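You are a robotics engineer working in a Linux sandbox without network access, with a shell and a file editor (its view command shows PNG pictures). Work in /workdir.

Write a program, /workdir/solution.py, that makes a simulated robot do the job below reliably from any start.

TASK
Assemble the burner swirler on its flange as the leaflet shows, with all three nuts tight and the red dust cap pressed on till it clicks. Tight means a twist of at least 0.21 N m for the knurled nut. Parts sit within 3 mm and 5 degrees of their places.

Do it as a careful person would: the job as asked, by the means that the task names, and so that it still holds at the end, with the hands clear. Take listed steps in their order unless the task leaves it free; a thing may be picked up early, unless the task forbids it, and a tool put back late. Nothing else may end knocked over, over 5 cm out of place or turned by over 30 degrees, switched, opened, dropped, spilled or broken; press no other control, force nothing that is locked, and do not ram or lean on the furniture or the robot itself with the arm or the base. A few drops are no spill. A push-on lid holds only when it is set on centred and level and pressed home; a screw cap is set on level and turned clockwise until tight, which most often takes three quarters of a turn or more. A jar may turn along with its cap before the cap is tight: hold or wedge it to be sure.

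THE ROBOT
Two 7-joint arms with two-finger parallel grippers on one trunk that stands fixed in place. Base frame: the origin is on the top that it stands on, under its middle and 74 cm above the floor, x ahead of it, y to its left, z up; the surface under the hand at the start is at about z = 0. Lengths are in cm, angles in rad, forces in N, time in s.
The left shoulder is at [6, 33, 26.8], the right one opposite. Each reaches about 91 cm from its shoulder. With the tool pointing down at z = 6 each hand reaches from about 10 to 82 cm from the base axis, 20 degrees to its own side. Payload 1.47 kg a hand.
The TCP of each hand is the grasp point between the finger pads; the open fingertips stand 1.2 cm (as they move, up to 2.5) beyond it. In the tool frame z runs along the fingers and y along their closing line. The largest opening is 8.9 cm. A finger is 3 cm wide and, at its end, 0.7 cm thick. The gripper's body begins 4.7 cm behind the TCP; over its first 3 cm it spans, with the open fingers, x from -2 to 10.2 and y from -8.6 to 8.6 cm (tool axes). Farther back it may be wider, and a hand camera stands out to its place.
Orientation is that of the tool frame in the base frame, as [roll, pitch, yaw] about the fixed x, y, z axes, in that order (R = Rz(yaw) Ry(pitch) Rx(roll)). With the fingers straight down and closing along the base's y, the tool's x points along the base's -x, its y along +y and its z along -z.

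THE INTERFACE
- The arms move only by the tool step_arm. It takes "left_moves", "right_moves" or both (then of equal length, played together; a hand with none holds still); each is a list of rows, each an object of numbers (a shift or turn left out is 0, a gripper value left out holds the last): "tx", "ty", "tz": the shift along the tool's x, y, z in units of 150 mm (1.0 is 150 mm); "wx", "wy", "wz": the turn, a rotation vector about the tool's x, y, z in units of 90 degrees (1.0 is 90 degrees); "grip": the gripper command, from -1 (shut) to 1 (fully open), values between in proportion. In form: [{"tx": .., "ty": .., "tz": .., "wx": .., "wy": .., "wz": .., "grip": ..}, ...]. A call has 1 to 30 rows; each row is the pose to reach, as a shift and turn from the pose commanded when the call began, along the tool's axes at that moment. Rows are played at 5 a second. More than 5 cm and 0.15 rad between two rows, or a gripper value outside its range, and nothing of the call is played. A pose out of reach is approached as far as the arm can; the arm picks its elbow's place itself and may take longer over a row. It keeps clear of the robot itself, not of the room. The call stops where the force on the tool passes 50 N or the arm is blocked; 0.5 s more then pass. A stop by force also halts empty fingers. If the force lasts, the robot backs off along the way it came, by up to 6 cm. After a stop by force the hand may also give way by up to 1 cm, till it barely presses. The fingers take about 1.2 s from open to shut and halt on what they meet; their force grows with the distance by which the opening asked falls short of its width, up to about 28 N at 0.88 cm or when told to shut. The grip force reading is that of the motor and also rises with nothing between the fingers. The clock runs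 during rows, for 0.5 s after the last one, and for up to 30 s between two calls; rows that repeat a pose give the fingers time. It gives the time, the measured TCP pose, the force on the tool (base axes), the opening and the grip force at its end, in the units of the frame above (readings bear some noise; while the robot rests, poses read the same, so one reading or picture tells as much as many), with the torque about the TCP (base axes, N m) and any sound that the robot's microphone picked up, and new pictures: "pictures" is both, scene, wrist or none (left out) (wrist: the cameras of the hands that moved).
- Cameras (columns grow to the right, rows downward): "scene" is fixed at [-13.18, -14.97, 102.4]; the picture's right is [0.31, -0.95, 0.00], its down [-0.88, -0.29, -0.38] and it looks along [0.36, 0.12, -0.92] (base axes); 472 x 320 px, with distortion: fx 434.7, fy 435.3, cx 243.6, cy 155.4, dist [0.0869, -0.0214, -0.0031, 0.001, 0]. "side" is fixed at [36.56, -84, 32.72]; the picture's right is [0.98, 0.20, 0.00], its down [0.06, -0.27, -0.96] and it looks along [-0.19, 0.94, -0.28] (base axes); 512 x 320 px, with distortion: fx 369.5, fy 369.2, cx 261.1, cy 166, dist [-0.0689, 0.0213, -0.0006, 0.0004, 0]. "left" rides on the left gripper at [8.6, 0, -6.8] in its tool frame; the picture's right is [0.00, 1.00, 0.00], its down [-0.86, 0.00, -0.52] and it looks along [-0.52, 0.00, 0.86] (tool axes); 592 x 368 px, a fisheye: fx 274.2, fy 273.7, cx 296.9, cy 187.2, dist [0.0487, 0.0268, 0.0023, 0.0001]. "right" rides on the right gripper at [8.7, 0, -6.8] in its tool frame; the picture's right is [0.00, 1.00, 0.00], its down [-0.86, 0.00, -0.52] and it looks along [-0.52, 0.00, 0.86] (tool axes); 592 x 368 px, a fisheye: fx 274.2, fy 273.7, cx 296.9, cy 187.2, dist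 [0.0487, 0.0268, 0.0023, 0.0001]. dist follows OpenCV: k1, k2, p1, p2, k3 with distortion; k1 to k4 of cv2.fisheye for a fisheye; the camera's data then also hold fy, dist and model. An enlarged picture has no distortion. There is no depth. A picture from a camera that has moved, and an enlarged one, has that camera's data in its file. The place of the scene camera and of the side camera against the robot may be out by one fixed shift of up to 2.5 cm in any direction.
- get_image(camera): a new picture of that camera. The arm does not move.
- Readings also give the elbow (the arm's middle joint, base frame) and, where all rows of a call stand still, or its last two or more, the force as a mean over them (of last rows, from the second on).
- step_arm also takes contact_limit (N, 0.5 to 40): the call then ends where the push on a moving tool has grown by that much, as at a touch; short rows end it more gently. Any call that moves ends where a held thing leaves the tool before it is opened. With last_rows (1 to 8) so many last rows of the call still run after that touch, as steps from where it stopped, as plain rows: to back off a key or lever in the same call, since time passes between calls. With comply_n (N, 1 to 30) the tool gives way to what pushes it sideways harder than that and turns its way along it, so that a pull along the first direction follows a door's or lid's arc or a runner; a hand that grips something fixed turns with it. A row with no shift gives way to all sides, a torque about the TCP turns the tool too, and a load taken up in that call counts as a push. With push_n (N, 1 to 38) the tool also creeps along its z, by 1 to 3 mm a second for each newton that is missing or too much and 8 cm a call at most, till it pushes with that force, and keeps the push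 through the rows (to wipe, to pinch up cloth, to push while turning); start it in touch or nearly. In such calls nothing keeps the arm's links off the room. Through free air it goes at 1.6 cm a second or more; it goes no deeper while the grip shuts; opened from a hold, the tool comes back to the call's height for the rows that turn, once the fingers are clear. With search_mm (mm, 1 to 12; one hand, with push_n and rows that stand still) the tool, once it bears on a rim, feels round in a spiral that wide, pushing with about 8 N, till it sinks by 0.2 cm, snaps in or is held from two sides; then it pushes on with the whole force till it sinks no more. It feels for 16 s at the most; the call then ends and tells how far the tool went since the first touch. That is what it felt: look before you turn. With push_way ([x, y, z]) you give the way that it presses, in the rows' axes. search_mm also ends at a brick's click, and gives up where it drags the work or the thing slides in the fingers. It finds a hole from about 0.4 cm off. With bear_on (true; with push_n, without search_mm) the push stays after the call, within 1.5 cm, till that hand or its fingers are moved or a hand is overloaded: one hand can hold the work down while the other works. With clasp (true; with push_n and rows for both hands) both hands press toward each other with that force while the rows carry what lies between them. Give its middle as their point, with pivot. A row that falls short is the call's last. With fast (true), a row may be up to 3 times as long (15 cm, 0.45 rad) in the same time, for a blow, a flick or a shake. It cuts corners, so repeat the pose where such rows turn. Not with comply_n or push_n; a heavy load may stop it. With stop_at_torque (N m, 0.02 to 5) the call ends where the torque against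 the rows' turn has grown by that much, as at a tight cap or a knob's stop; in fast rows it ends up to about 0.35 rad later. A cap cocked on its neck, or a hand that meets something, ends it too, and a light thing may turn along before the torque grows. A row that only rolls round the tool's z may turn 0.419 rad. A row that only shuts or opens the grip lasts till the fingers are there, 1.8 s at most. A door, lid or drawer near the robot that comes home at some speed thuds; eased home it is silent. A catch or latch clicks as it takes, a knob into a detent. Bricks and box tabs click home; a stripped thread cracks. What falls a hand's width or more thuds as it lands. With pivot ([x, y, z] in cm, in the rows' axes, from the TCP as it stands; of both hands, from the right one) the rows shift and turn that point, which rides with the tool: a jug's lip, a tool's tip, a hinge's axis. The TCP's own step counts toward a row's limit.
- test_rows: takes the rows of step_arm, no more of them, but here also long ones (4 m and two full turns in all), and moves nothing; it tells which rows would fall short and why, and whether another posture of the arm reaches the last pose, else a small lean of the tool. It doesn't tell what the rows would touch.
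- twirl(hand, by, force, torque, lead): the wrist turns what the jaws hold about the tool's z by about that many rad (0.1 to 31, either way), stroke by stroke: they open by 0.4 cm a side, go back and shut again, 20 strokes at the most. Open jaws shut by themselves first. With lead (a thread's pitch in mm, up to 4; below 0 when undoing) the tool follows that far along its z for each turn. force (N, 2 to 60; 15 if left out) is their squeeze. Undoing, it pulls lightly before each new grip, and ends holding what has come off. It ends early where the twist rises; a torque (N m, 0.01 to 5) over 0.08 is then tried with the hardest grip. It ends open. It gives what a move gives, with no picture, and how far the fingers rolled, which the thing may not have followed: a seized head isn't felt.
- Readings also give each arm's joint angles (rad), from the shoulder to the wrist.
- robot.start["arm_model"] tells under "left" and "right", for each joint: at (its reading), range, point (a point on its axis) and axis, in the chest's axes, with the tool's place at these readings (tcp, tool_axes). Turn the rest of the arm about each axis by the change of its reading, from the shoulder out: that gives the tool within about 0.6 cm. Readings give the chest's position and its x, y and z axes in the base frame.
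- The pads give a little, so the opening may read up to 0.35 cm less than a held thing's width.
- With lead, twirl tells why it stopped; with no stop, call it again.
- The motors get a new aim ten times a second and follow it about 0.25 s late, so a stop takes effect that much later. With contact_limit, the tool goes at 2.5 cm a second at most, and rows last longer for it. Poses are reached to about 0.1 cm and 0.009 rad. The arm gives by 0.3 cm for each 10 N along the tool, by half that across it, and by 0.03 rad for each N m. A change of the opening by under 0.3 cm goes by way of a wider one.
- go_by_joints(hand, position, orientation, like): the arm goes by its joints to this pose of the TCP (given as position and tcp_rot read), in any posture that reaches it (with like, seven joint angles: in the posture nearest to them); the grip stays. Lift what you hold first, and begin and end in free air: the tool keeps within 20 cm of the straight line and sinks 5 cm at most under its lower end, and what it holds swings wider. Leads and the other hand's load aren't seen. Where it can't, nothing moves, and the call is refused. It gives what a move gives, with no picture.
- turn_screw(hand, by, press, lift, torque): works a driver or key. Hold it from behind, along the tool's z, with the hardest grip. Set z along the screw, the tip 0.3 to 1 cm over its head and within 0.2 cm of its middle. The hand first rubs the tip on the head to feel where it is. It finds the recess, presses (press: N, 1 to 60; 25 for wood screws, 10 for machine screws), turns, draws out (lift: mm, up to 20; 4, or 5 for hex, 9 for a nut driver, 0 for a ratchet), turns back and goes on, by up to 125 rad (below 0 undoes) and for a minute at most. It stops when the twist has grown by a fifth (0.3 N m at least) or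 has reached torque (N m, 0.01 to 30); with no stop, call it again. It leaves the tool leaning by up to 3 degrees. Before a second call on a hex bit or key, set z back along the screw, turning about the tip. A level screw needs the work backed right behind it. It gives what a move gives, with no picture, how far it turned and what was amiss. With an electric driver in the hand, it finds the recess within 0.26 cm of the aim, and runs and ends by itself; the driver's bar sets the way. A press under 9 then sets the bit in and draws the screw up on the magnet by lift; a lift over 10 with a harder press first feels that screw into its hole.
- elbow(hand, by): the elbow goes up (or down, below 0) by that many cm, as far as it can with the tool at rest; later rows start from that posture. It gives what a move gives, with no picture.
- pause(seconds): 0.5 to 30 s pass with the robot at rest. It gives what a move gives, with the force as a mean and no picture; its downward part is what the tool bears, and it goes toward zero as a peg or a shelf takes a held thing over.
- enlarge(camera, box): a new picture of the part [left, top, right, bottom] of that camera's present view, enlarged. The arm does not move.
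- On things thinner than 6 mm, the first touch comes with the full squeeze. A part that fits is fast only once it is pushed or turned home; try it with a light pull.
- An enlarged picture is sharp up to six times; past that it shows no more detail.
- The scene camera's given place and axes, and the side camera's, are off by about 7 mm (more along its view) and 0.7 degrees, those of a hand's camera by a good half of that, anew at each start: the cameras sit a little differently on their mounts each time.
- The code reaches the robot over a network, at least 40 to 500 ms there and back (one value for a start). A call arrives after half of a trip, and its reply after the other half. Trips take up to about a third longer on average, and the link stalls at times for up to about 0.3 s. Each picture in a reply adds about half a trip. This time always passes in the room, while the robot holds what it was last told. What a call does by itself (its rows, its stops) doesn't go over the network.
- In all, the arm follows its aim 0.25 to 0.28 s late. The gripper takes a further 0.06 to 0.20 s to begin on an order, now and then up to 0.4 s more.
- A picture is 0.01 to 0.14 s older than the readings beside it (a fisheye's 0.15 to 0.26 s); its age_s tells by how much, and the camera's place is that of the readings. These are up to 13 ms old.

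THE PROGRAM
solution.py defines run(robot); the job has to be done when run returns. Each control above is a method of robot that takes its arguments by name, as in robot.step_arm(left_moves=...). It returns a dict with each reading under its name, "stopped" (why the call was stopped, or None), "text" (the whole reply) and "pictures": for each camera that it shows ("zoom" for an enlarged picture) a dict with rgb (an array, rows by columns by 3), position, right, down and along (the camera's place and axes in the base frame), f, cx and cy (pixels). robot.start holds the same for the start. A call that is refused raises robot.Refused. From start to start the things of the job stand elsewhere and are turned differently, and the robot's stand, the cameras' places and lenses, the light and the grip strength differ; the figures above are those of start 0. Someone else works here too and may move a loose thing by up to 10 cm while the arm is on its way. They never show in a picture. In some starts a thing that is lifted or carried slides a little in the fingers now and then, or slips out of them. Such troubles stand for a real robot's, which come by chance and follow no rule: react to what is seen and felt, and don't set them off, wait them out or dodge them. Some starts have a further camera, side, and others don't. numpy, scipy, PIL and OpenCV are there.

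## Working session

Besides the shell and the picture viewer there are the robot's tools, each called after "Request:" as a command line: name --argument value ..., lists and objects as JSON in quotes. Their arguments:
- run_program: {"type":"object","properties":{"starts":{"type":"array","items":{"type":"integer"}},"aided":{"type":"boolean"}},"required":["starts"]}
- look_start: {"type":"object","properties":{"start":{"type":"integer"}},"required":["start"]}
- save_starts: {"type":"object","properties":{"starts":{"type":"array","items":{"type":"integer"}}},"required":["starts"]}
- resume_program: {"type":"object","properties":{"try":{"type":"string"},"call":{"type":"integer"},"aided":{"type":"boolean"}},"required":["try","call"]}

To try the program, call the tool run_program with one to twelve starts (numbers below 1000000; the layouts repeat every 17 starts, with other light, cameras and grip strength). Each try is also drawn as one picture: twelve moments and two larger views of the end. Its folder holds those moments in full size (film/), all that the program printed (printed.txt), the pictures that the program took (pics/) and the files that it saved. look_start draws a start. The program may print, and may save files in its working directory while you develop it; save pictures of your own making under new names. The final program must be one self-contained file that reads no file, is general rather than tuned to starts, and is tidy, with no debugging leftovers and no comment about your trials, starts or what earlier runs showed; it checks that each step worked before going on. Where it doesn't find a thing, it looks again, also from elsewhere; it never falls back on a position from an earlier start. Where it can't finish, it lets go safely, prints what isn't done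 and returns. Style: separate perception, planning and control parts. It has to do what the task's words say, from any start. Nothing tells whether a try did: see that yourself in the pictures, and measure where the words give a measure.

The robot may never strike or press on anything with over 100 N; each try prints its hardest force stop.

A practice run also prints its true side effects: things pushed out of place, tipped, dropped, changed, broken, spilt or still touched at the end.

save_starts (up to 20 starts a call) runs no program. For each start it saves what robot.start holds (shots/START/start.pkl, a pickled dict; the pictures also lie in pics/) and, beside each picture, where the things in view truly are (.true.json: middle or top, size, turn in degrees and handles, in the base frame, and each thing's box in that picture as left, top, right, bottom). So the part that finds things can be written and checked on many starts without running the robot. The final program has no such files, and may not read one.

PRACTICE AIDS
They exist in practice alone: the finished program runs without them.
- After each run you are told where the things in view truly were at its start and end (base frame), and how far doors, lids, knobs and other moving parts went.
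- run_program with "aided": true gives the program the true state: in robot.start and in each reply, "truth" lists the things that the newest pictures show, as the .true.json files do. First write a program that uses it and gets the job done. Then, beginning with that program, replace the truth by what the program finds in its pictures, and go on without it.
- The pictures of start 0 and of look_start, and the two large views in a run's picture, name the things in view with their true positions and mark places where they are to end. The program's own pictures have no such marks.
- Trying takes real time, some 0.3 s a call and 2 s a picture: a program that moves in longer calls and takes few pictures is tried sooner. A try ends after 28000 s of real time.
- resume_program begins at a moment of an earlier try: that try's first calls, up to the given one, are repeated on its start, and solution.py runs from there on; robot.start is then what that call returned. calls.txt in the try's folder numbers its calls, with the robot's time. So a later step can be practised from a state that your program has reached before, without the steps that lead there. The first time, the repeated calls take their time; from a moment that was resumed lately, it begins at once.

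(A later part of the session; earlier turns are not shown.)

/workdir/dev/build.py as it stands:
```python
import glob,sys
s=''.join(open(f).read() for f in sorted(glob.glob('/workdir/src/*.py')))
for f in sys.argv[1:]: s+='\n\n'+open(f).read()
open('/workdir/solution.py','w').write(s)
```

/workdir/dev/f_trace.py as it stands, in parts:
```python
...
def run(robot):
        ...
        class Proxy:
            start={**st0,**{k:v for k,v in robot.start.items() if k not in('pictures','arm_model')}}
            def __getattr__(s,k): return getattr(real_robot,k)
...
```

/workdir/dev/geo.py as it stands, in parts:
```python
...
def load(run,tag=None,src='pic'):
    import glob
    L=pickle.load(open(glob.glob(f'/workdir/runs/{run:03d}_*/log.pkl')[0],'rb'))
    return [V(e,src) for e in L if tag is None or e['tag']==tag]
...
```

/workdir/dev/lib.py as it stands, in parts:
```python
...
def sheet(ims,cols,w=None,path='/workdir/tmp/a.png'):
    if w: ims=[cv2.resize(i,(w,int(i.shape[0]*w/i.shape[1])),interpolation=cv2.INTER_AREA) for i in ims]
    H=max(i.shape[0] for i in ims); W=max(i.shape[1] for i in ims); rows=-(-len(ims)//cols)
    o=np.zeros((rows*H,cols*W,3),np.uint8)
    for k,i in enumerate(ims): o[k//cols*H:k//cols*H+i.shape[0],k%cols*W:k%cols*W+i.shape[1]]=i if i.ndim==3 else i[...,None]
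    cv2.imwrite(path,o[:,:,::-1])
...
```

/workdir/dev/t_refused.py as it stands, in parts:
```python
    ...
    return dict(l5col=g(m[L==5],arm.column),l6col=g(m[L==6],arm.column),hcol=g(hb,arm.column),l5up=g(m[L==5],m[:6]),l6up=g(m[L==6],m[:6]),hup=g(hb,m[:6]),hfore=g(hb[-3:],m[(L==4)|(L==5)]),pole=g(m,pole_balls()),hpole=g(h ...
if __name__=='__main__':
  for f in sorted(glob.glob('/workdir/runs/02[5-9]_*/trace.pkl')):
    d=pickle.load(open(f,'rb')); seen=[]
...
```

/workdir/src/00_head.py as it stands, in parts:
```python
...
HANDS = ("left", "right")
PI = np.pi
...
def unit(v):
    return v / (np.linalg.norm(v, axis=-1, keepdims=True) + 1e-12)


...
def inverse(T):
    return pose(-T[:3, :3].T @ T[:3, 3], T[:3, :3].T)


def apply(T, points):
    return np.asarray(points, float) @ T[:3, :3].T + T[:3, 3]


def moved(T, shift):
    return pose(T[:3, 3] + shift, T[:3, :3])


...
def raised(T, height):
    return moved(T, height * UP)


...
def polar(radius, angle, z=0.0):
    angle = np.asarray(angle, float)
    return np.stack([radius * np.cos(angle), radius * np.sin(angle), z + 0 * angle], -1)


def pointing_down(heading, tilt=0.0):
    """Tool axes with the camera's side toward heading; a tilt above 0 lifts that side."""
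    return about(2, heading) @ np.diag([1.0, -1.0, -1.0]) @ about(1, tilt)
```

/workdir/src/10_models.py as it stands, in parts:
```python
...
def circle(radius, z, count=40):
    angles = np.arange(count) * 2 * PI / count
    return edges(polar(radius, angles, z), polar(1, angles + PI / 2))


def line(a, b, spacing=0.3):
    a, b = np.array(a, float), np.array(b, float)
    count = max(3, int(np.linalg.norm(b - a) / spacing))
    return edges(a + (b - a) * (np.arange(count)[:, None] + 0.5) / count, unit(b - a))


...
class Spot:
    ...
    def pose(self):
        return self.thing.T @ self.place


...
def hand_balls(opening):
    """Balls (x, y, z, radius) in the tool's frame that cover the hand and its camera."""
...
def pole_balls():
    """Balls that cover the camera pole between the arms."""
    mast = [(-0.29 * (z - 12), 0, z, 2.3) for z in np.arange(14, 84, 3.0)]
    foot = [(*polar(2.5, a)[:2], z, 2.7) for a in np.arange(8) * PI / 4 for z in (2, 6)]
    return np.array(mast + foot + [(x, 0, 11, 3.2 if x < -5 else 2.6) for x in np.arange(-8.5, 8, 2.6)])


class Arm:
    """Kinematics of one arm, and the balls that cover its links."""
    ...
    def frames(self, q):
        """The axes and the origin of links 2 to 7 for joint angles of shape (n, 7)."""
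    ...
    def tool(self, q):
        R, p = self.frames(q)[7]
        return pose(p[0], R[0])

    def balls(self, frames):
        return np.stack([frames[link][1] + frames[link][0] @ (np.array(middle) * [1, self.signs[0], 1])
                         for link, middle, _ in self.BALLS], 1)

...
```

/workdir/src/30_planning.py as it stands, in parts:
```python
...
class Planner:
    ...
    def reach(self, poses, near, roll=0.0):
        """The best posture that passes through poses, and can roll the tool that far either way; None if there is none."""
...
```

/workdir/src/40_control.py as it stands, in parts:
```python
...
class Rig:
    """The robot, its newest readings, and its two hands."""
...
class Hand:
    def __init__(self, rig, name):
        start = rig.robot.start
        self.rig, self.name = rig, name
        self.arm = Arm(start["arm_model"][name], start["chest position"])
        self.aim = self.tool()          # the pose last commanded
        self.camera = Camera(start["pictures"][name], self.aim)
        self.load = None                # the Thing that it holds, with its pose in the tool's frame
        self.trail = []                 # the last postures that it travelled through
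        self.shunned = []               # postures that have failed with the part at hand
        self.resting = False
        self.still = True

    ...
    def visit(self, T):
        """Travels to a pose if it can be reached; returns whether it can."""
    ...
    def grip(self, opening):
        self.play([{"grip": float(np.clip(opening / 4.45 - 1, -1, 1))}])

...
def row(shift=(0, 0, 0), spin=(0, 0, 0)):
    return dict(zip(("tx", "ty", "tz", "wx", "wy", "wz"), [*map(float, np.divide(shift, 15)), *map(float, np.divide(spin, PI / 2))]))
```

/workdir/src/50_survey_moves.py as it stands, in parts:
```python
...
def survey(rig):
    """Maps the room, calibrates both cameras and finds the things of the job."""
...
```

```bash
cd /workdir; cat > dev/t_reach.py <<'EOF'
exec(open('/workdir/dev/t_refused.py').read().split("if __name__=='__main__':\n  for f")[0])
class H: pass
L=[];TS=[]
for f in sorted(glob.glob('/workdir/runs/028_*/reach.pkl')):
    d=pickle.load(open(f,'rb')); st=d['start']; hs={}
    for n in HANDS: hs[n]=H(); hs[n].arm=Arm(st['arm_model'][n],st['chest position'])
    for i,e in enumerate(d['log']): e.update(h=hs[e['hand']],o=hs['left' if e['hand']=='right' else 'right'],s=f.split('start')[1].split('/')[0],i=i); L.append(e)
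    for e in d['tests']: e.update(h=hs[e['hand']],o=hs['left' if e['hand']=='right' else 'right'],s=f.split('start')[1].split('/')[0]); TS.append(e)
if __name__=='__main__':
    from collections import Counter
    import re
    print(len(L),Counter(e.get('why','ok')[:70] for e in L))
    print(Counter((str(e['cat']),e.get('ok'),e.get('why','')[:20]) for e in TS))
    for e in L:
        if e['ok'] and (np.abs(e['end']-e['goal']).max()>.08 or e['stopped']): print(e['s'],e['i'],e['hand'],e['start'].round(1),e['goal'].round(1),e['end'].round(1),str(e['stopped'])[:60])
    for k in('down','direct'):
        for t,c in Counter(re.sub(r'[-\d.]+','#',e[k])[:330] for e in TS if k in e).most_common(9): print(k,c,t)
EOF
OMP_NUM_THREADS=1 python3 dev/t_reach.py | cut -c1-400
```

```text
1636 Counter({'ok': 1415, 'go_by_joints was refused: it found no way there; nothing moved': 221})
Counter({('own', True, ''): 266, ('pole', True, ''): 146, ('other', True, ''): 74, ('own', False, 'enough'): 61, ('other', False, 'enough'): 30, ('pole', False, 'no free way for the '): 24, ('other', False, 'no free way for the '): 23, ('own', False, 'no free way for the '): 14, ('pole', False, 'enough'): 13, ('own', False, 'the right arm was st'): 1})
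12 4 right [ 2.   0.5 -1.2  2.6  0.1  1.4  2.6] [ 2.3  0.7 -1.9  2.9 -0.8  0.5  2.2] [ 2.3  0.8 -1.8  2.9 -0.7  0.4  2.2] None
12 40 left [ 0.4  1.2 -2.1  2.8 -2.2 -1.4 -1.7] [ 0.2  1.4 -2.   2.9 -2.  -1.5 -1.9] [ 0.3  1.3 -2.   2.9 -2.  -1.4 -1.8] None
12 55 left [-0.2  1.4 -2.6  3.  -1.   1.3 -1. ] [-2.6 -0.9 -0.7  2.2 -0.1  2.2 -2.3] [-2.5 -1.  -0.7  2.2 -0.1  2.2 -2.2] None
12 58 left [-2.6 -0.9 -1.2  2.8 -0.5  1.6 -2.5] [ 2.6 -1.   0.   2.3  0.   1.9  0. ] [ 2.5 -1.1  0.   2.3  0.   1.9 -0.1] None
12 60 left [ 1.1 -0.4  1.   2.7  0.   1.3  2.6] [ 2.6 -1.   0.   2.3  0.   1.9  0. ] [ 2.5 -1.   0.   2.3  0.   1.9 -0.1] None
12 64 left [-0.2  1.4 -2.6  3.  -1.   1.3 -1. ] [ 1.9 -1.   0.   2.3  0.   1.9  1.8] [ 1.8 -1.   0.   2.3  0.   1.9  1.7] None
12 80 right [-1.1 -0.2 -0.2  2.8  0.1  1.2  0.1] [ 1.5 -0.  -0.2  2.5  0.4  0.8  0.9] [ 1.2 -0.   0.1  2.5  0.4  0.8  0.9] None
12 130 left [-1.  -0.5 -0.   2.2 -0.   1.4 -1.5] [-2.1 -0.8  0.   2.3  0.   1.7 -1.6] [-2.  -0.9 -0.1  2.3 -0.   1.7 -1.5] None
12 131 left [-2.  -0.9 -0.1  2.3 -0.   1.7 -1.5] [-2.4 -0.8  0.   2.3  0.   1.7 -1.6] [-2.2 -0.9 -0.1  2.3 -0.   1.7 -1.5] None
12 133 left [-2.2 -0.9 -0.1  2.3 -0.   1.7 -1.5] [-2.4 -0.8  0.   2.3  0.   1.7 -1.6] [-2.2 -0.9 -0.1  2.3 -0.   1.7 -1.5] None
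12 136 left [-2.2 -0.9 -0.1  2.3 -0.   1.7 -1.5] [-2.4 -0.8  0.   2.3  0.   1.7 -1.6] [-2.2 -0.9 -0.1  2.3 -0.   1.7 -1.5] None
12 139 left [-2.2 -0.9 -0.1  2.3 -0.   1.7 -1.5] [-2.4 -0.8  0.   2.3  0.   1.7 -1.6] [-2.2 -0.9 -0.1  2.3 -0.   1.7 -1.5] None
12 140 left [-2.2 -0.9 -0.1  2.3 -0.   1.7 -1.5] [-2.6 -0.8  0.   2.3  0.   1.7 -1.6] [-2.5 -0.9 -0.1  2.3 -0.   1.7 -1.5] None
12 156 left [ 0.3 -0.4  1.3  2.7 -0.1  1.2  2.6] [ 1.4 -0.9 -0.6  3.1 -0.9  1.4  2.6] [ 1.3 -0.9 -0.5  3.1 -0.8  1.4  2.6] None
12 163 left [ 0.8 -0.2  0.   1.9  0.   1.4  0.4] [ 2.4 -1.5 -1.1  3.   2.  -1.5 -1.6] [ 2.4 -1.4 -1.1  3.   2.  -1.4 -1.6] None
12 182 right [-1.5 -0.4 -0.2  3.   0.3  0.9 -2.6] [-1.5 -1.   0.   2.3  0.   1.9 -2.6] [-1.3 -1.1 -0.   2.3 -0.   1.9 -2.5] None
12 202 right [ 1.5  0.4  0.3  2.  -0.5  1.2  2.6] [ 1.5  0.2 -0.   2.2 -0.1  1.1 -0.1] [ 1.4  0.2  0.1  2.2 -0.1  1.1 -0.1] None
12 219 left [-0.2  0.1  1.4  2.  -0.4  1.4  0.5] [ 1.4 -1.  -0.7  3.  -0.9  1.4  2.6] [ 1.3 -1.  -0.6  3.  -0.8  1.4  2.6] None
15 17 left [ 0.  -0.6 -0.   2.2 -0.   1.4  0. ] [ 2.6  1.3 -2.6  2.5  0.3  2.3  2.6] [ 2.5  1.3 -2.6  2.4  0.3  2.3  2.5] None
15 50 right [-1.9 -1.1 -0.   2.3 -0.   1.9  0. ] [-2.7 -0.7 -0.   3.   0.6  1.3 -2.5] [-2.6 -0.7 -0.1  3.1  0.5  1.3 -2.4] None
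15 51 right [-2.6 -0.7 -0.1  3.1  0.5  1.3 -2.4] [-2.6 -0.8  0.1  2.8  0.3  1.7 -1.2] [-2.6 -0.8 -0.   2.8  0.3  1.6 -1.2] None
15 58 left [-1.3 -0.2  1.1  2.9 -0.1  1.2  2.8] [-1.8 -0.5  0.1  3.   0.6  1.2 -2.6] [-1.7 -0.5  0.   3.   0.6  1.2 -2.6] None
15 68 right [-1.5 -0.8 -0.   2.3 -0.   1.7  0. ] [-2.6 -0.8  0.1  2.8  0.3  1.7 -1.2] [-2.5 -0.8 -0.   2.8  0.3  1.7 -1.2] None
15 70 right [-2.5 -0.8 -0.   2.8  0.3  1.7 -1.2] [-0.2 -1.2  1.2  2.8 -2.  -1.4 -1.2] [-0.1 -1.2  1.1  2.8 -2.  -1.3 -1.1] None
15 72 right [-0.1 -1.   1.3  2.8 -1.9 -1.1 -1.1] [-2.6 -0.8  0.1  2.8  0.3  1.7 -1.2] [-2.6 -0.8 -0.   2.8  0.3  1.7 -1.2] None
15 90 left [ 0.5 -0.5 -1.4  2.8 -0.3  1.2 -2.6] [ 1.5 -1.2 -1.   2.8  2.3 -1.5  0.4] [ 1.5 -1.1 -0.9  2.8  2.3 -1.4  0.4] None
15 91 left [ 1.5 -1.1 -0.9  2.8  2.3 -1.4  0.4] [ 1.6 -1.3 -1.3  2.9  1.9 -1.4  0.6] [ 1.6 -1.2 -1.3  2.9  2.  -1.3  0.5] None
15 92 left [ 1.6 -1.2 -1.3  2.9  2.  -1.3  0.5] [ 1.6 -1.3 -1.1  2.9  2.1 -1.5  0.5] [ 1.5 -1.2 -1.1  2.9  2.1 -1.4  0.5] None
15 107 left [-0.1 -0.6 -0.8  3.  -1.   0.5 -1. ] [-0.5  1.2 -1.9  2.6 -2.  -1.4 -2. ] [-0.5  1.1 -1.9  2.6 -2.1 -1.4 -2. ] None
15 119 left [-1.4 -0.6  0.   3.  -0.3  1.  -0.5] [-2.4 -0.2  0.   2.   0.   1.4  0. ] [-2.3 -0.3 -0.1  2.  -0.   1.4  0. ] None
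15 124 right [ 1.3  0.1  0.2  2.1 -0.1  1.3  0.1] [ 1.6 -0.  -0.1  2.5  0.   0.7  0.3] [ 1.3 -0.   0.2  2.5  0.   0.7  0.3] None
15 137 left [-1.4 -0.6  0.   3.  -0.3  1.  -0.5] [-1.4 -0.3  0.7  2.3  0.4  1.4 -1.2] [-1.3 -0.3  0.6  2.3  0.4  1.4 -1.1] None
15 186 left [-0.8 -0.3 -0.   2.  -0.   1.4 -1.6] [-1.8 -0.6  0.   2.2  0.   1.4 -1.6] [-1.8 -0.6 -0.1  2.3 -0.   1.4 -1.5] None
15 189 left [-1.8 -0.6 -0.1  2.3 -0.   1.4 -1.5] [-2.4 -0.6  0.   2.2  0.   1.4 -1.6] [-2.3 -0.6 -0.1  2.2 -0.   1.4 -1.5] None
15 199 left [-2.1 -0.6 -0.   2.3 -0.   1.4 -1.6] [ 1.5 -0.6  0.   2.2  0.   1.6  2.6] [ 1.4 -0.7  0.1  2.2  0.   1.6  2.6] None
15 200 left [ 1.4 -0.7  0.1  2.2  0.   1.6  2.6] [ 2.2  0.1 -0.7  2.5  0.2  0.4  2.6] [ 2.   0.1 -0.5  2.5  0.2  0.4  2.6] None
15 206 right [ 1.6 -0.6  0.   1.6 -0.   2.2  0. ] [ 2.4 -0.8 -0.   2.2 -0.   1.8  0. ] [ 2.3 -0.8  0.   2.2  0.   1.8 -0. ] None
15 210 right [ 2.3 -0.9  0.   2.3  0.   1.7 -0. ] [ 2.6 -0.2  0.   2.   0.   1.4  0. ] [ 2.5 -0.2  0.1  2.   0.   1.4 -0. ] None
15 221 left [ 0.9 -0.8 -0.   3.   0.4  1.1  0.9] [ 2.8 -0.7 -0.8  2.9  2.5 -1.3 -0.2] [ 2.8 -0.6 -0.7  2.9  2.5 -1.2 -0.2] None
15 277 left [ 0.2 -1.1 -0.4  2.7 -0.2  1.7  0.4] [ 1.  -1.8 -1.   3.  -0.9  2.1  0.3] [ 0.9 -1.7 -1.   3.  -0.9  2.1  0.2] None
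15 278 left [ 0.9 -1.7 -1.   3.  -0.9  2.1  0.2] [ 1.2 -1.6 -1.   2.6 -1.   2.2  0.2] [ 1.2 -1.5 -1.   2.6 -1.   2.1  0.2] None
4 3 left [ 2.6  0.5 -1.2  2.7 -0.2  1.3  2.6] [ 2.1 -0.5 -1.3  2.5 -0.6  1.7  1.7] [ 2.  -0.4 -1.2  2.5 -0.5  1.7  1.7] None
4 13 left [ 1.6  1.6 -1.9  2.8  0.8  2.3  2.5] [ 2.   1.1 -2.5  2.2  0.2  2.5  2.5] [ 1.9  1.2 -2.5  2.2  0.2  2.5  2.4] None
4 41 right [ 0.7  0.1  0.4  2.9 -0.9 -0.9  0.1] [ 2.2  0.3 -0.6  2.4 -0.2 -0.  -2.6] [ 2.1  0.3 -0.6  2.4 -0.3  0.  -2.5] None
4 50 right [ 1.5  0.3 -0.   2.   0.2  0.8 -1.7] [ 2.9  0.2 -1.5  2.6 -0.3 -0.1 -0.5] [ 3.   0.2 -1.5  2.6 -0.2 -0.1 -0.6] None
4 51 right [ 3.   0.2 -1.5  2.6 -0.2 -0.1 -0.6] [ 2.5  0.6 -1.2  2.6 -0.8 -1.1  0.7] [ 2.4  0.5 -1.1  2.6 -0.8 -1.   0.7] None
4 52 right [ 2.4  0.5 -1.1  2.6 -0.8 -1.   0.7] [ 2.3  0.8 -0.9  2.4 -0.7 -1.   0.7] [ 2.2  0.7 -0.8  2.4 -0.7 -1.   0.6] None
4 64 right [ 0.9 -0.4 -0.   2.5  0.5  1.5 -2.5] [ 2.  -0.6 -0.   3.  -0.1  0.9  2.8] [ 1.9 -0.6  0.   3.  -0.1  0.9  2.7] None
4 95 left [ 2.2 -1.   0.   2.6 -0.   1.6 -0.1] [ 2.4 -0.2 -0.2  2.8 -0.1  0.7 -0.1] [ 2.3 -0.2 -0.1  2.8 -0.1  0.7 -0.2] None
4 106 left [ 2.6 -1.  -0.9  3.  -0.8  1.1  0.2] [ 2.4 -1.5 -0.2  2.8 -0.2  1.9  0.1] [ 2.3 -1.5 -0.1  2.8 -0.1  1.9  0. ] None
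4 121 right [-0.5  1.2  1.7  2.4 -1.   2.6 -2.9] [ 2.7 -1.5 -1.2  2.7 -1.   2.2  0.4] [ 2.7 -1.4 -1.2  2.7 -1.   2.1  0.4] None
4 129 left [ 1.6 -1.1  0.1  2.6 -0.1  1.9  1.3] [ 2.4 -0.4  0.   2.9 -0.4  1.2  2.8] [ 2.3 -0.4  0.1  2.9 -0.3  1.2  2.7] None
4 134 left [ 1.1 -0.6  1.2  2.7  0.3  1.4  2.6] [ 2.4 -0.6  0.1  3.  -0.4  1.2  2.6] [ 2.3 -0.6  0.2  3.  -0.3  1.2  2.6] None
4 135 left [ 2.3 -0.6  0.2  3.  -0.3  1.2  2.6] [ 2.8 -1.8 -1.   3.  -1.   1.9  0.9] [ 2.7 -1.7 -0.9  3.1 -0.9  1.8  0.8] None
4 140 left [ 2.2 -0.6  0.2  3.  -0.3  1.2  2.5] [ 2.4 -1.8 -1.1  3.  -1.   2.   1. ] [ 2.4 -1.7 -1.1  3.  -0.9  1.9  0.9] None
4 146 left [ 2.9  1.2 -2.4  2.6 -2.5 -1.5 -0.3] [ 1.6 -1.   0.   2.3  0.   1.9  2.8] [ 1.4 -1.1  0.   2.3  0.   1.9  2.7] None
4 155 left [ 2.3 -0.4 -0.2  2.9 -0.3  1.3 -0.2] [ 1.9 -0.5  0.4  2.9 -0.3  1.4  2.6] [ 1.9 -0.5  0.5  2.9 -0.2  1.4  2.6] None
4 156 left [ 1.9 -0.5  0.5  2.9 -0.2  1.4  2.6] [ 1.6 -1.   0.   2.3  0.   1.9  2.8] [ 1.5 -1.1  0.   2.3  0.   1.9  2.7] None
4 194 right [ 1.5 -0.6  1.   2.8  0.4  1.3  2.6] [ 2.5 -1.   0.   2.3  0.   1.9  2.8] [ 2.3 -1.1  0.1  2.3  0.   1.9  2.6] None
4 214 left [ 0.8 -0.2  0.5  2.4 -0.6  1.1  1.2] [ 1.6  0.4 -0.1  2.3 -0.4  0.  -2.6] [ 1.6  0.4 -0.1  2.3 -0.5  0.  -2.5] None
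4 243 right [ 0.7  0.4  0.8  2.1 -0.   1.2 -2.6] [ 1.5 -0.2  0.   1.9  0.   1.4  0. ] [ 1.4 -0.2  0.1  1.9  0.   1.4 -0. ] None
4 258 left [-1.8 -0.6 -0.1  3.   0.2  1.2 -2.7] [-1.4 -0.6  0.   2.2  0.   1.6 -2.8] [-1.3 -0.7 -0.1  2.2 -0.   1.6 -2.7] None
4 277 left [ 1.5 -0.9  1.1  2.9 -0.3  1.2  2. ] [ 2.1 -1.1 -1.3  3.1 -1.   0.9  2.2] [ 2.2 -1.2 -1.4  3.  -1.   1.   2.2] None
4 280 left [ 2.  -1.3  0.1  2.7 -0.2  1.8  0. ] [ 2.  -0.4  0.   2.9 -0.5  1.1  2.5] [ 1.9 -0.5  0.1  2.9 -0.4  1.1  2.4] None
5 25 right [ 0.8 -0.5  0.7  2.5  0.9  0.8  2. ] [ 0.2  1.2  1.4  2.5  0.5 -0.3 -1.7] [ 0.2  1.1  1.3  2.5  0.3 -0.3 -1.6] None
5 34 right [ 1.  -0.4  1.5  2.7 -0.1  1.3  2.6] [ 1.8 -1.   0.   2.3  0.   1.9  2.6] [ 1.7 -1.1  0.   2.3  0.   1.9  2.5] None
5 66 left [ 0.5 -0.2  0.   1.9  0.   1.4 -0. ] [ 2.5 -1.3 -1.1  3.   2.1 -1.4  2.8] [ 2.4 -1.1 -1.   3.   2.2 -1.2  2.7] None
5 67 left [ 2.4 -1.1 -1.   3.   2.2 -1.2  2.7] [ 2.5 -1.1 -1.2  3.   2.  -1.1  2.8] [ 2.4 -0.9 -1.2  3.   2.  -1.   2.7] None
5 68 left [ 2.4 -0.9 -1.2  3.   2.  -1.   2.7] [ 2.4 -1.1 -0.8  2.9  2.3 -1.3  2.5] [ 2.3 -1.  -0.8  2.9  2.4 -1.2  2.4] None
5 76 right [ 2.3 -0.6  0.1  2.3  0.   1.4 -0. ] [ 2.6 -0.2  0.   2.   0.   1.4  0. ] [ 2.5 -0.2  0.1  2.   0.   1.4 -0. ] None
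5 161 left [ 1.2 -0.6  0.   2.2  0.   1.6  2.3] [ 2.2 -1.4 -0.8  3.  -0.9  1.5  2.3] [ 2.1 -1.3 -0.8  3.  -0.8  1.4  2.3] None
5 165 left [ 1.5 -0.6  0.   2.2  0.   1.6 -1.2] [ 2.9 -1.7 -0.9  3.  -0.9  2.1  0.3] [ 2.8 -1.6 -0.9  3.1 -0.8  2.   0.2] None
5 171 left [-0.1  0.6  1.2  2.4 -0.1  1.6 -2.6] [ 2.5 -1.8 -1.1  3.  -1.   2.1  0.6] [ 2.4 -1.7 -1.1  3.  -1.   2.   0.5] None
5 180 left [ 0.9 -0.5  0.5  2.6  1.   0.8  0.3] [ 0.8  0.3  0.7  2.5  0.3 -0.3  2.6] [ 0.8  0.4  0.8  2.5  0.4 -0.3  2.4] None
5 188 left [ 0.7  0.5  0.7  2.3  0.1 -0.   2.4] [ 1.1  0.2  0.2  2.1  0.4  1.1 -2.2] [ 1.   0.2  0.3  2.1  0.4  1.1 -2.2] None
5 195 left [-2.  -0.9 -0.   2.3 -0.   1.7  0. ] [-2.4 -0.2  0.   2.   0.   1.4  0. ] [-2.3 -0.3 -0.1  2.  -0.   1.4  0. ] None
5 206 right [ 1.3  0.5  0.   2.4 -0.8 -0.9  0.2] [ 1.4  0.1 -0.1  2.6 -0.7 -0.4  0.4] [ 1.3  0.1  0.   2.7 -0.7 -0.4  0.3] None
5 207 right [ 1.3  0.1  0.   2.7 -0.7 -0.4  0.3] [ 1.2 -0.1 -0.5  2.4 -0.6  0.8  1.4] [ 1.1 -0.1 -0.4  2.4 -0.6  0.8  1.4] None
6 14 left [ 1.6 -0.7  0.8  3.   0.8  0.6  2.7] [ 2.2 -1.   0.   2.3  0.   1.9  2.7] [ 2.1 -1.1  0.   2.3  0.   1.9  2.7] None
6 22 right [-1.7 -1.1 -0.   2.3 -0.   1.9  0. ] [-2.4 -0.9  0.9  2.9  0.6  1.4  2.8] [-2.5 -1.   1.   2.9  0.7  1.5  2.7] None
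6 77 left [ 1.7 -0.1 -0.3  2.6 -0.2  0.2  1.6] [ 2.1  0.1 -0.7  2.5 -0.2  0.2  1.1] [ 2.   0.1 -0.6  2.4 -0.2  0.2  1.1] None
6 118 right [ 1.7  0.2 -0.   2.2 -0.1  0.7 -0.9] [ 2.5  0.  -1.1  2.3  0.3  0.9  0.1] [ 2.4  0.  -1.   2.3  0.3  0.9  0.1] None
6 120 right [ 1.5  0.1 -0.2  2.1  0.5  1.   1.2] [ 1.1 -0.   0.1  2.5  0.6  0.8  1. ] [ 1.4 -0.  -0.2  2.5  0.6  0.8  1. ] None
6 133 left [ 0.8 -0.3  0.   2.   0.   1.4 -0. ] [ 2.6 -1.2 -1.1  2.9  2.  -1.5  2.8] [ 2.6 -1.1 -1.1  2.9  2.  -1.4  2.7] None
6 144 left [ 1.2 -0.7 -0.2  2.5  0.  -0.5 -0.3] [ 2.7 -1.7 -1.4  3.   2.  -1.5 -1. ] [ 2.7 -1.5 -1.4  2.9  2.  -1.4 -1.1] None
6 146 right [ 2.3 -0.7  0.   1.8  0.   2.1 -0. ] [ 2.4 -0.6  0.   2.2  0.   1.4  0. ] [ 2.3 -0.5  0.1  2.2  0.   1.4 -0. ] None
6 153 left [ 1.4  0.1  0.1  2.3 -0.3  0.4 -2.7] [ 1.7  0.1 -0.2  2.4 -0.4  0.2 -2.6] [ 1.6  0.1 -0.2  2.4 -0.4  0.2 -2.6] None
6 173 left [ 1.6 -1.1  0.   2.3  0.   1.9 -0. ] [ 0.9  0.3  0.6  2.4  0.4 -0.1  2.6] [ 0.9  0.3  0.6  2.4  0.5 -0.1  2.5] None
6 177 left [ 1.   1.   1.3  1.8 -0.8  1.7 -2.6] [ 0.9  0.3  0.6  2.4  0.4 -0.1  2.6] [ 0.9  0.3  0.6  2.4  0.5 -0.1  2.5] None
6 188 right [-0.4 -1.1  0.   2.3  0.   1.9  0.8] [ 1.7 -0.6  0.   2.2  0.   1.6  1.6] [ 1.6 -0.6  0.1  2.2  0.   1.6  1.6] None
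6 202 right [ 0.8  0.5  0.5  1.7  0.4  1.8 -2.5] [1.4 0.3 0.  2.1 0.3 1.  0.6] [1.4 0.3 0.1 2.1 0.3 1.  0.6] None
6 211 right [ 2.6 -0.4  0.   1.6  0.   2.  -0. ] [ 2.6 -0.2  0.   2.   0.   1.4  0. ] [ 2.5 -0.2  0.1  2.   0.   1.4 -0. ] None
6 217 right [ 2.6 -0.4  0.   1.6  0.   2.  -0. ] [ 2.6 -0.2  0.   2.   0.   1.4  0. ] [ 2.5 -0.3  0.1  2.   0.   1.4 -0. ] None
9 1 left [ 0.  -0.5 -0.   2.2  0.   1.4  0. ] [-2.8 -0.5 -0.2  2.9  0.4  1.3 -2.6] [-2.7 -0.5 -0.3  2.9  0.4  1.3 -2.6] None
9 2 left [-2.7 -0.5 -0.3  2.9  0.4  1.3 -2.6] [-2.7 -0.8 -0.3  2.4  0.5  2.  -2.1] [-2.6 -0.8 -0.3  2.4  0.4  2.  -2.1] None
9 15 left [-0.9 -1.5 -0.8  2.9  2.4 -1.4 -0. ] [-1.  -1.6 -1.2  3.   2.  -1.4  0. ] [-1.  -1.5 -1.2  3.   2.  -1.3 -0. ] None
9 26 left [-1.  -1.5 -1.   3.   2.2 -1.3 -0.1] [ 2.1  0.  -0.8  2.5  0.2  0.8 -2.6] [ 1.9  0.  -0.6  2.5  0.2  0.8 -2.6] None
9 56 left [-0.4  0.7 -1.6  2.5  0.4  1.8  2.6] [ 0.3  1.2 -2.6  2.8 -0.8  0.8  0.7] [ 0.4  1.2 -2.6  2.8 -0.9  0.8  0.8] None
9 59 left [-0.7  1.  -2.2  2.2 -2.4 -1.5  0.5] [-2.  -1.2 -0.7  2.3 -0.1  2.6 -2.3] [-2.  -1.2 -0.7  2.3 -0.   2.6 -2.2] None
9 63 left [-2.  -1.  -0.5  2.3  0.4  2.5 -2.1] [ 2.2 -0.7 -0.4  3.  -0.7  1.2  2.8] [ 2.2 -0.7 -0.3  3.1 -0.6  1.2  2.7] None
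9 64 left [ 2.2 -0.7 -0.3  3.1 -0.6  1.2  2.7] [ 2.2 -1.6 -1.3  2.8 -0.9  1.8  1.5] [ 2.2 -1.5 -1.3  2.8 -0.8  1.7  1.4] None
9 66 left [ 2.9 -1.1 -0.9  2.3  2.5 -1.3 -0.3] [ 2.7 -1.9 -1.1  3.   2.  -1.5  0. ] [ 2.6 -1.5 -1.1  3.   2.1 -1.2 -0.2] None
9 68 left [ 2.9 -1.1 -0.9  2.3  2.6 -1.3 -0.4] [ 2.4  1.5 -2.5  2.6  0.4  2.4  2.6] [ 2.3  1.5 -2.5  2.6  0.4  2.5  2.5] None
9 72 left [ 2.7  0.6 -1.4  2.5  0.3  1.5  2.6] [ 2.7 -0.7 -1.3  2.5 -0.7  2.3  1.2] [ 2.6 -0.6 -1.3  2.5 -0.7  2.3  1.1] None
9 73 left [ 2.6 -0.6 -1.3  2.5 -0.7  2.3  1.1] [ 2.6 -1.8 -1.2  3.  -1.3  2.5  0. ] [ 2.6 -1.7 -1.2  3.  -1.3  2.4 -0.1] None
9 75 left [ 1.9 -1.1  0.   2.3  0.   1.9  1. ] [ 2.2 -1.3 -1.1  2.9  2.  -1.5  2. ] [ 2.1 -1.2 -1.1  2.9  2.1 -1.3  2. ] None
9 76 left [ 2.1 -1.2 -1.1  2.9  2.1 -1.3  2. ] [ 2.2 -1.2 -1.3  3.   1.9 -1.3  2. ] [ 2.1 -1.1 -1.2  3.   1.9 -1.2  2. ] None
9 77 left [ 2.1 -1.1 -1.2  3.   1.9 -1.2  2. ] [ 2.2 -1.3 -1.1  2.9  2.  -1.5  2. ] [ 2.1 -1.2 -1.1  2.9  2.1 -1.3  2. ] None
9 81 left [ 1.4 -1.8 -1.2  3.  -0.8  1.9  1.6] [ 2.6 -1.7 -1.4  3.  -1.3  2.2  0.3] [ 2.5 -1.6 -1.4  3.  -1.2  2.1  0.2] None
9 82 left [ 2.5 -1.6 -1.4  3.  -1.2  2.1  0.2] [ 1.4 -0.7 -0.4  2.6 -0.4  1.5  1.3] [ 1.4 -0.7 -0.3  2.6 -0.4  1.5  1.3] None
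9 112 left [ 0.4 -0.6  0.1  2.6  0.3  0.7 -1.1] [ 2.7 -1.  -1.3  3.   1.9 -1.1 -0.6] [ 2.7 -0.9 -1.2  3.   2.  -1.1 -0.6] None
9 113 left [ 2.7 -0.9 -1.2  3.   2.  -1.1 -0.6] [ 2.4 -1.2 -1.3  2.5  2.2 -1.4  1.9] [ 2.4 -1.1 -1.3  2.5  2.2 -1.3  1.8] None
9 114 left [ 2.4 -1.1 -1.3  2.5  2.2 -1.3  1.8] [ 2.3 -1.6 -1.3  3.   2.  -1.5  2.2] [ 2.2 -1.4 -1.3  3.   2.  -1.3  2.1] None
9 119 left [ 2.4 -1.2 -1.3  2.5  2.2 -1.3  1.8] [ 2.5  0.5 -2.   2.3  0.   1.8  2.5] [ 2.4  0.6 -2.   2.3  0.1  1.8  2.4] None
9 148 left [-0.   0.6  1.4  2.1 -0.   1.2 -2. ] [ 1.5 -0.2  0.   1.9  0.   1.4  2.6] [ 1.4 -0.2  0.1  1.9  0.   1.4  2.6] None
9 160 left [1.1 0.3 0.3 2.1 0.2 1.1 0.6] [ 1.2  0.1 -0.1  2.1  0.3  1.3 -2.6] [ 1.1  0.1  0.   2.1  0.3  1.3 -2.6] None
9 182 right [ 2.3  1.5 -2.4  2.7 -0.2  1.8  1.4] [ 2.4  1.3 -2.6  2.5 -0.4  1.9  1.5] [ 2.3  1.3 -2.5  2.6 -0.3  1.8  1.4] None
9 195 right [ 1.6 -0.7 -1.7  3.   2.  -1.3  0.4] [ 1.6 -0.9 -1.4  2.9  2.3 -1.5  0.4] [ 1.5 -0.8 -1.4  2.9  2.3 -1.5  0.3] None
9 206 left [-0.3 -1.5 -1.3  2.9  2.  -1.1 -0.3] [ 0.4 -1.5 -1.2  2.5  2.1 -1.4  1.1] [ 0.4 -1.4 -1.2  2.5  2.1 -1.3  1. ] None
9 207 left [ 0.4 -1.4 -1.2  2.5  2.1 -1.3  1. ] [ 0.4 -1.5 -1.3  2.9  2.  -1.4  2.5] [ 0.4 -1.3 -1.3  2.9  2.  -1.3  2.4] None
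9 210 right [ 0.  -0.8 -0.   2.3 -0.   1.7  0. ] [ 2.4 -1.2 -1.3  3.   1.9 -1.3  0.1] [ 2.4 -1.1 -1.3  3.   2.  -1.2  0.1] None
9 217 right [ 1.7 -0.5  0.3  2.9 -0.2  1.3  2.7] [ 1.8 -0.8  0.2  2.6 -0.2  1.9  2.6] [ 1.7 -0.8  0.3  2.6 -0.2  1.9  2.5] None
9 222 right [ 2.6  1.6 -1.9  3.   1.1  2.   2.7] [ 2.4  1.2 -2.6  2.4  0.4  2.3  2.7] [ 2.3  1.3 -2.6  2.4  0.4  2.3  2.6] None
9 223 right [ 2.3  1.3 -2.6  2.4  0.4  2.3  2.6] [ 2.5  1.2 -1.8  2.9 -1.9 -1.2  0.3] [ 2.5 -0.  -1.8  2.7 -0.3  0.6 -0.1] stopped (right hand): the force on the tool passed its limit
9 229 right [ 1.8  0.6 -1.4  2.4 -0.   1.5  2.4] [ 1.5 -1.3 -1.   3.   2.  -1.5  2. ] [ 1.5 -1.2 -1.   3.   2.  -1.3  2. ] None
9 230 right [ 1.5 -1.2 -1.   3.   2.  -1.3  2. ] [ 1.5 -1.3 -0.9  2.9  2.1 -1.5  2. ] [ 1.4 -1.2 -0.9  2.9  2.2 -1.4  1.9] None
down 430 every row is in reach
down 24 left hand would fall short: row # (row #: the arm would meet the robot's body; short by # cm and # rad; no clear posture reaches the last pose from here; it does with the tool turned by [#, #, #] rad about the base axes)
down 13 right hand would fall short: row # (row #: the arm would meet the robot's body; short by # cm and # rad; no clear posture reaches the last pose from here; it does with the tool turned by [#, #, #] rad about the base axes)
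down 6 left hand would fall short: row # (row #: the arm would meet the robot's body; short by # cm and # rad; another posture of the arm reaches the last pose)
down 4 left hand would fall short: row # (row #: the arm would meet the robot's body; short by # cm and # rad; no clear posture reaches the last pose from here)
down 4 right hand would fall short: row # (row #: the arm would meet the robot's body; short by # cm and # rad; no clear posture reaches the last pose from here)
down 3 right hand would fall short: row # (row #: the arm would meet the robot's body; short by # cm and # rad; another posture of the arm reaches the last pose)
down 1 left hand would fall short: row # (row #: joint #, # at its end (# is at the shoulder); short by # cm and # rad; another posture of the arm reaches the last pose)
down 1 left hand would fall short: row # (row #: joint # at its end (# is at the shoulder); short by # cm and # rad; another posture of the arm reaches the last pose)
direct 30 left hand would fall short: row # (row #: the arm would meet the robot's body; short by # cm and # rad; no clear posture reaches the last pose from here; it does with the tool turned by [#, #, #] rad about the base axes)
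direct 28 left hand would fall short: row # (row #: the arm would meet the robot's body; short by # cm and # rad; no clear posture reaches the last pose from here)
direct 20 every row is in reach
direct 20 right hand would fall short: row # (row #: the arm would meet the robot's body; short by # cm and # rad; no clear posture reaches the last pose from here)
direct 18 left hand would fall short: row # (row #: the arm would meet the robot's body; short by # cm and # rad; another posture of the arm reaches the last pose)
direct 15 right hand would fall short: row # (row #: the arm would meet the robot's body; short by # cm and # rad; another posture of the arm reaches the last pose)
direct 12 right hand would fall short: row # (row #: the arm would meet the robot's body; short by # cm and # rad; no clear posture reaches the last pose from here; it does with the tool turned by [#, #, #] rad about the base axes)
direct 5 right hand would fall short: row # (row #: the arm would meet the other arm; short by # cm and # rad; no clear posture reaches the last pose from here)
direct 5 left hand would fall short: row # (row #: joint #, # at its end (# is at the shoulder); short by # cm and # rad; another posture of the arm reaches the last pose)
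```

```bash
cd /workdir; cat > dev/t_reach2.py <<'EOF'
exec(open('/workdir/dev/t_reach.py').read().split("if __name__=='__main__':\n    from")[0])
def G(a,b): return (np.linalg.norm(a[:,None,:3]-b[None,:,:3],axis=2)-a[:,None,3]-b[None,:,3]).min()
def feats(h,o,q):
    arm=h.arm; fr=arm.frames(q); m=np.c_[arm.balls(fr)[0],arm.radii]; hb=hand_balls(4.3); hb=np.c_[apply(arm.tool(q),hb[:,:3]),hb[:,3]]; L=arm.links
    bulky=hb[hb[:,3]>1]; cam=hb[-2:]; body=bulky[:-2]; fing=hb[hb[:,3]<1]
    out={}
    for n,b in(('own',arm.column),('oth',o.arm.core),('pole',pole_balls()),('up',m[:6])):
        for k,a in(('fing',fing),('body',body),('cam',cam),('l6',m[L==6]),('l5',m[L==5]),('l4',m[L==4])):
            if (n,k)!=('up','l4'): out[k+'-'+n]=G(a,b)
    out['fold']=(3.159-q[3])*10
    return out
if __name__=='__main__':
  rows=[(e,feats(e['h'],e['o'],e['q'])) for e in TS if e.get('ok') or e.get('why')=='enough']
  ok=np.array([e['ok'] for e,f in rows]); names=list(rows[0][1]); X=np.array([[f[n] for n in names] for e,f in rows])
  for j,n in enumerate(names):
    s=''
    for a,b in((-9,.5),(.5,1),(1,1.5),(1.5,2),(2,2.5),(2.5,3),(3,4),(4,5)):
        m=(X[:,j]>=a)&(X[:,j]<b); s+=' %3d/%-3d'%((~ok[m]).sum(),m.sum()) if m.any() else ' '*8
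    print('%-10s'%n,s,' min ok %.1f'%X[ok,j].min())
EOF
OMP_NUM_THREADS=1 python3 dev/t_reach2.py | cut -c1-200
```

```text
fing-own      3/3     7/7     1/1     7/7     7/8     3/8    11/27    4/34   min ok 2.3
body-own      4/4     6/6    10/10    6/9     6/9     6/11    8/39    4/39   min ok 1.7
cam-own       6/10    3/4     2/4     1/6     4/8     5/12    8/22    6/22   min ok 0.3
l6-own                        1/1                     2/2     2/3    12/16   min ok 3.1
l5-own        1/1             1/1                             2/2     4/5    min ok 4.5
l4-own                                                                       min ok 12.7
fing-oth                              6/7     6/6     6/8     7/25    2/24   min ok 2.0
body-oth                              8/14    7/17    3/10    5/18    2/11   min ok 1.6
cam-oth                               2/4     2/4     3/5     4/14    6/17   min ok 1.5
l6-oth                                0/1     1/3     1/7     5/16    2/12   min ok 1.5
l5-oth                                                                0/2    min ok 4.1
l4-oth                                                                       min ok 14.8
fing-pole     3/13    0/14    1/18    1/17    1/16    1/13    1/22    1/23   min ok 0.0
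body-pole     1/15    1/23    1/10    0/16    1/19    0/14    2/31    2/21   min ok 0.0
cam-pole      0/4     0/2     2/5     1/5     2/4     2/9     0/19    0/17   min ok 0.0
l6-pole       0/2     0/8     1/10    0/5     0/9     2/9     1/25    2/29   min ok 0.1
l5-pole       0/3     1/2                     0/2     1/3     1/12    1/13   min ok 0.1
l4-pole                       0/1     2/3     2/2     2/2     3/5     0/4    min ok 1.2
fing-up                                                                      min ok 10.1
body-up                                               0/2     1/7     4/14   min ok 2.8
cam-up                0/1     1/2     1/3     5/5     3/5     6/20   16/32   min ok 1.0
l6-up                         1/1     1/1             0/2     1/10    6/19   min ok 2.5
l5-up                 5/7     3/8     3/5     4/10    3/7     6/27    5/21   min ok 1.0
fold                  1/1    22/127  12/60    8/46    9/41   16/76    4/29   min ok 1.0
```

```bash
cd /workdir; cat > dev/t_reach3.py <<'EOF'
exec(open('/workdir/dev/t_reach2.py').read().split("if __name__=='__main__':\n  rows")[0])
import re
pts=[]
for e in TS:
    if e['cat']=='pole' or not (e.get('ok') or e.get('why')=='enough'): continue
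    c=(e['h'] if e['cat']=='own' else e['o']).arm.shoulder*[1,1,0]; T=moved(e['T'],-c)
    clear=e['ok'] or 'no clear posture' not in e.get('direct','')
    pts.append((T,e['ok'],clear,e))
    if e['ok']: pts.append((raised(T,2.8-T[2,3]),None,'no clear' not in e['down'],e))
im=np.full((600,1500,3),255,np.uint8)
for T,ok,clear,e in pts:
    p=T[:3,3]; r=np.hypot(*p[:2]); out=unit(p*[1,1,0]); lean=np.degrees(np.arcsin(-T[:3,2]@out))
    col={(True,True):(0,170,0),(False,True):(255,160,0),(False,False):(255,0,0),(None,True):(120,200,255),(None,False):(200,0,200)}[ok,clear]
    cv2.circle(im,(int((r-7)*55),int(300-lean*4)),4,col,-1 if e['cat']=='own' else 1)
    az=np.degrees(np.arctan2(p[1],p[0]))*(1 if (e['hand']=='left')==(e['cat']=='own') else -1)
    cv2.circle(im,(750+int((r-7)*55),int(300-az*1.6)),4,col,-1 if e['cat']=='own' else 1)
for x in(0,750):
    for r in range(8,20): cv2.putText(im,str(r),(x+(r-7)*55-5,590),0,.5,(0,0,0)); cv2.line(im,(x+(r-7)*55,0),(x+(r-7)*55,570),(225,225,225))
cv2.line(im,(0,300),(1500,300),(0,0,0))
sheet([im],1)
EOF
OMP_NUM_THREADS=1 python3 dev/t_reach3.py
```

```text
(no output)
```

View /workdir/tmp/a.png

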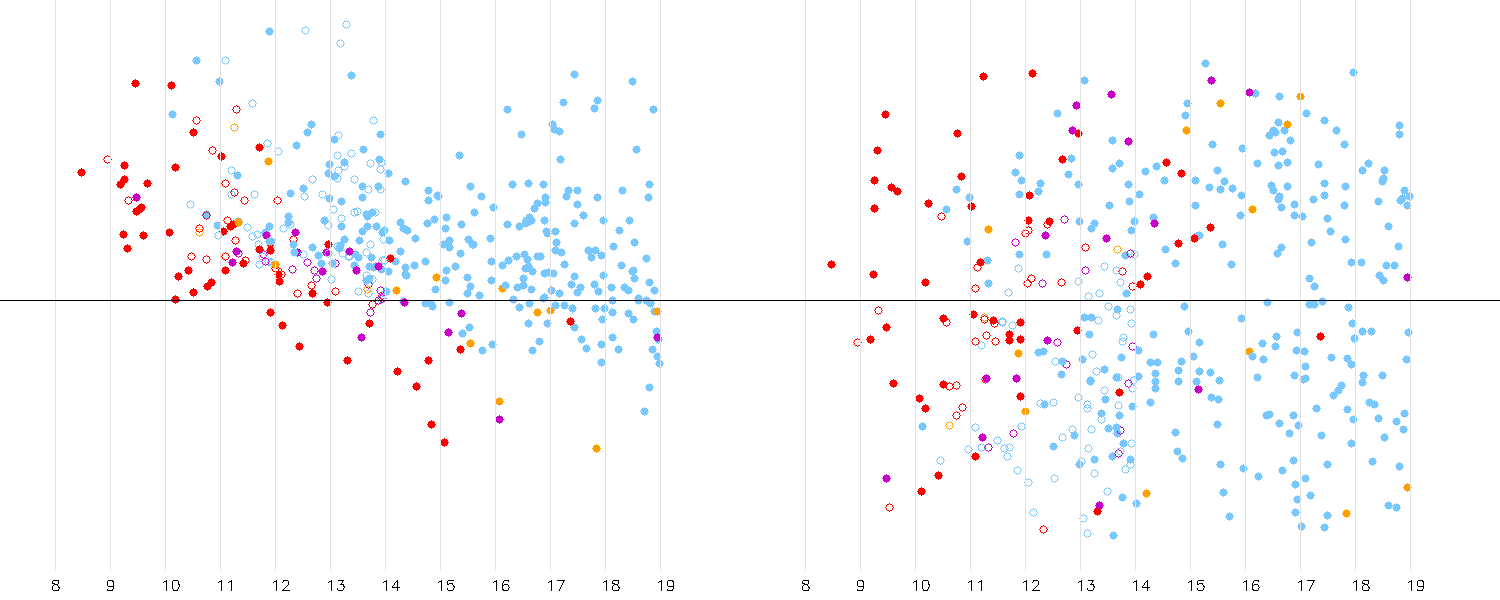

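```bash
cd /workdir; cat > dev/f_bound.py <<'EOF'
def run(robot):
    import pickle,re
    rig=Rig(robot); survey(rig); out=[]
    def test(h,Ts):
        ways=[inverse(h.aim)@T for T in Ts]
        try: return robot.test_rows(**{h.name+'_moves':[row(w[:3,3],Rotation.from_matrix(w[:3,:3]).as_rotvec()) for w in ways]})['text']
        except robot.Refused as x: return 'REFUSED '+str(x)
    try:
      for hn,base,az in(('right',1,0.17),('left',1,0.17),('left',1,1.2),('left',0,-1.1),('right',0,-1.1),('left',0,-2.0)):
        h=rig.hands[hn=='right']; c=rig.hands[base].arm.shoulder*[1,1,0]
        for turn in np.radians([0,90,150,180,210,270]):
            T0=pose(c+polar(24,az,16),pointing_down(az+turn,0)); h.shunned=[]
            if not h.visit(T0): continue
            for opening in (3.6,8.9) if turn in(0,PI) else (3.6,):
              h.grip(opening)
              for lean in np.radians([0,15,30,45,60,72]):
                R=Rotation.from_rotvec(lean*polar(1,az+PI/2)).as_matrix()@T0[:3,:3]
                for z in (2.6,8) if opening<4 else (2.6,):
                    Ts=[pose(c+polar(22,az,12),R),pose(c+polar(20,az,z),R),pose(c+polar(5,az,z),R)]
                    out.append(dict(hand=hn,base=base,az=az,turn=turn,opening=opening,lean=lean,z=z,R=R,text=test(h,Ts)))
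    finally:
        pickle.dump(out,open('bound.pkl','wb')); print(len(out))
EOF
python3 dev/build.py dev/f_bound.py
```

```text
(no output)
```

Request:
run_program --starts '[15]'

```text
start 15: the program ran to its end; ended at 488 s after 677 calls; force stops 0; side effects: none; picture: runs/029_start15/film.png
truly, at the start (base frame, cm): burner flange middle [35.2, 16.3, 3.5], turned -74.0 degrees; swirl vane middle [40.3, 47.0, 3.2], turned -16.0 degrees; swirl vane middle [39.3, 43.5, 3.2], turned -16.0 degrees; swirl vane middle [38.3, 40.1, 3.2], turned -16.0 degrees; swirl vane middle [37.4, 36.6, 3.2], turned -16.0 degrees; swirl vane middle [36.4, 33.1, 3.2], turned -16.0 degrees; swirl vane middle [34.6, 46.7, 3.2], turned -16.0 degrees; swirl vane middle [33.6, 43.3, 3.2], turned -16.0 degrees; swirl vane middle [32.7, 39.8, 3.2], turned -16.0 degrees; swirl vane middle [31.7, 36.3, 3.2], turned -16.0 degrees; hub cone middle [23.2, 52.8, 1.6], turned 40.0 degrees; fuel nozzle middle [40.4, 59.6, 1.6], turned 179.0 degrees; outlet cover middle [19.1, -7.4, 2.0], turned 97.0 degrees; copper seal ring middle [32.1, 59.2, 0.5], turned -84.0 degrees; knurled nut middle [16.6, 11.8, 0.8], turned -52.0 degrees; knurled nut middle [47.1, -20.3, 0.8], turned 122.0 degrees
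truly, at the end (base frame, cm): burner flange middle [35.2, 16.3, 3.5], turned -74.0 degrees; swirl vane middle [40.3, 47.0, 3.2], turned -16.0 degrees; swirl vane middle [39.3, 43.5, 3.2], turned -16.0 degrees; swirl vane middle [38.3, 40.1, 3.2], turned -16.0 degrees; swirl vane middle [37.4, 36.6, 3.2], turned -16.0 degrees; swirl vane middle [36.4, 33.1, 3.2], turned -16.0 degrees; swirl vane middle [34.6, 46.7, 3.2], turned -16.0 degrees; swirl vane middle [33.6, 43.3, 3.2], turned -16.0 degrees; swirl vane middle [32.7, 39.8, 3.2], turned -16.0 degrees; swirl vane middle [31.7, 36.3, 3.2], turned -16.0 degrees; hub cone middle [23.2, 52.8, 1.6], turned 40.0 degrees; fuel nozzle middle [40.4, 59.6, 1.6], turned 179.0 degrees; outlet cover middle [19.1, -7.4, 2.0], turned 97.0 degrees; copper seal ring middle [32.1, 59.2, 0.5], turned -84.0 degrees; knurled nut middle [16.6, 11.8, 0.8], turned -52.0 degrees; knurled nut middle [47.1, -20.3, 0.8], turned 122.0 degrees
492
```

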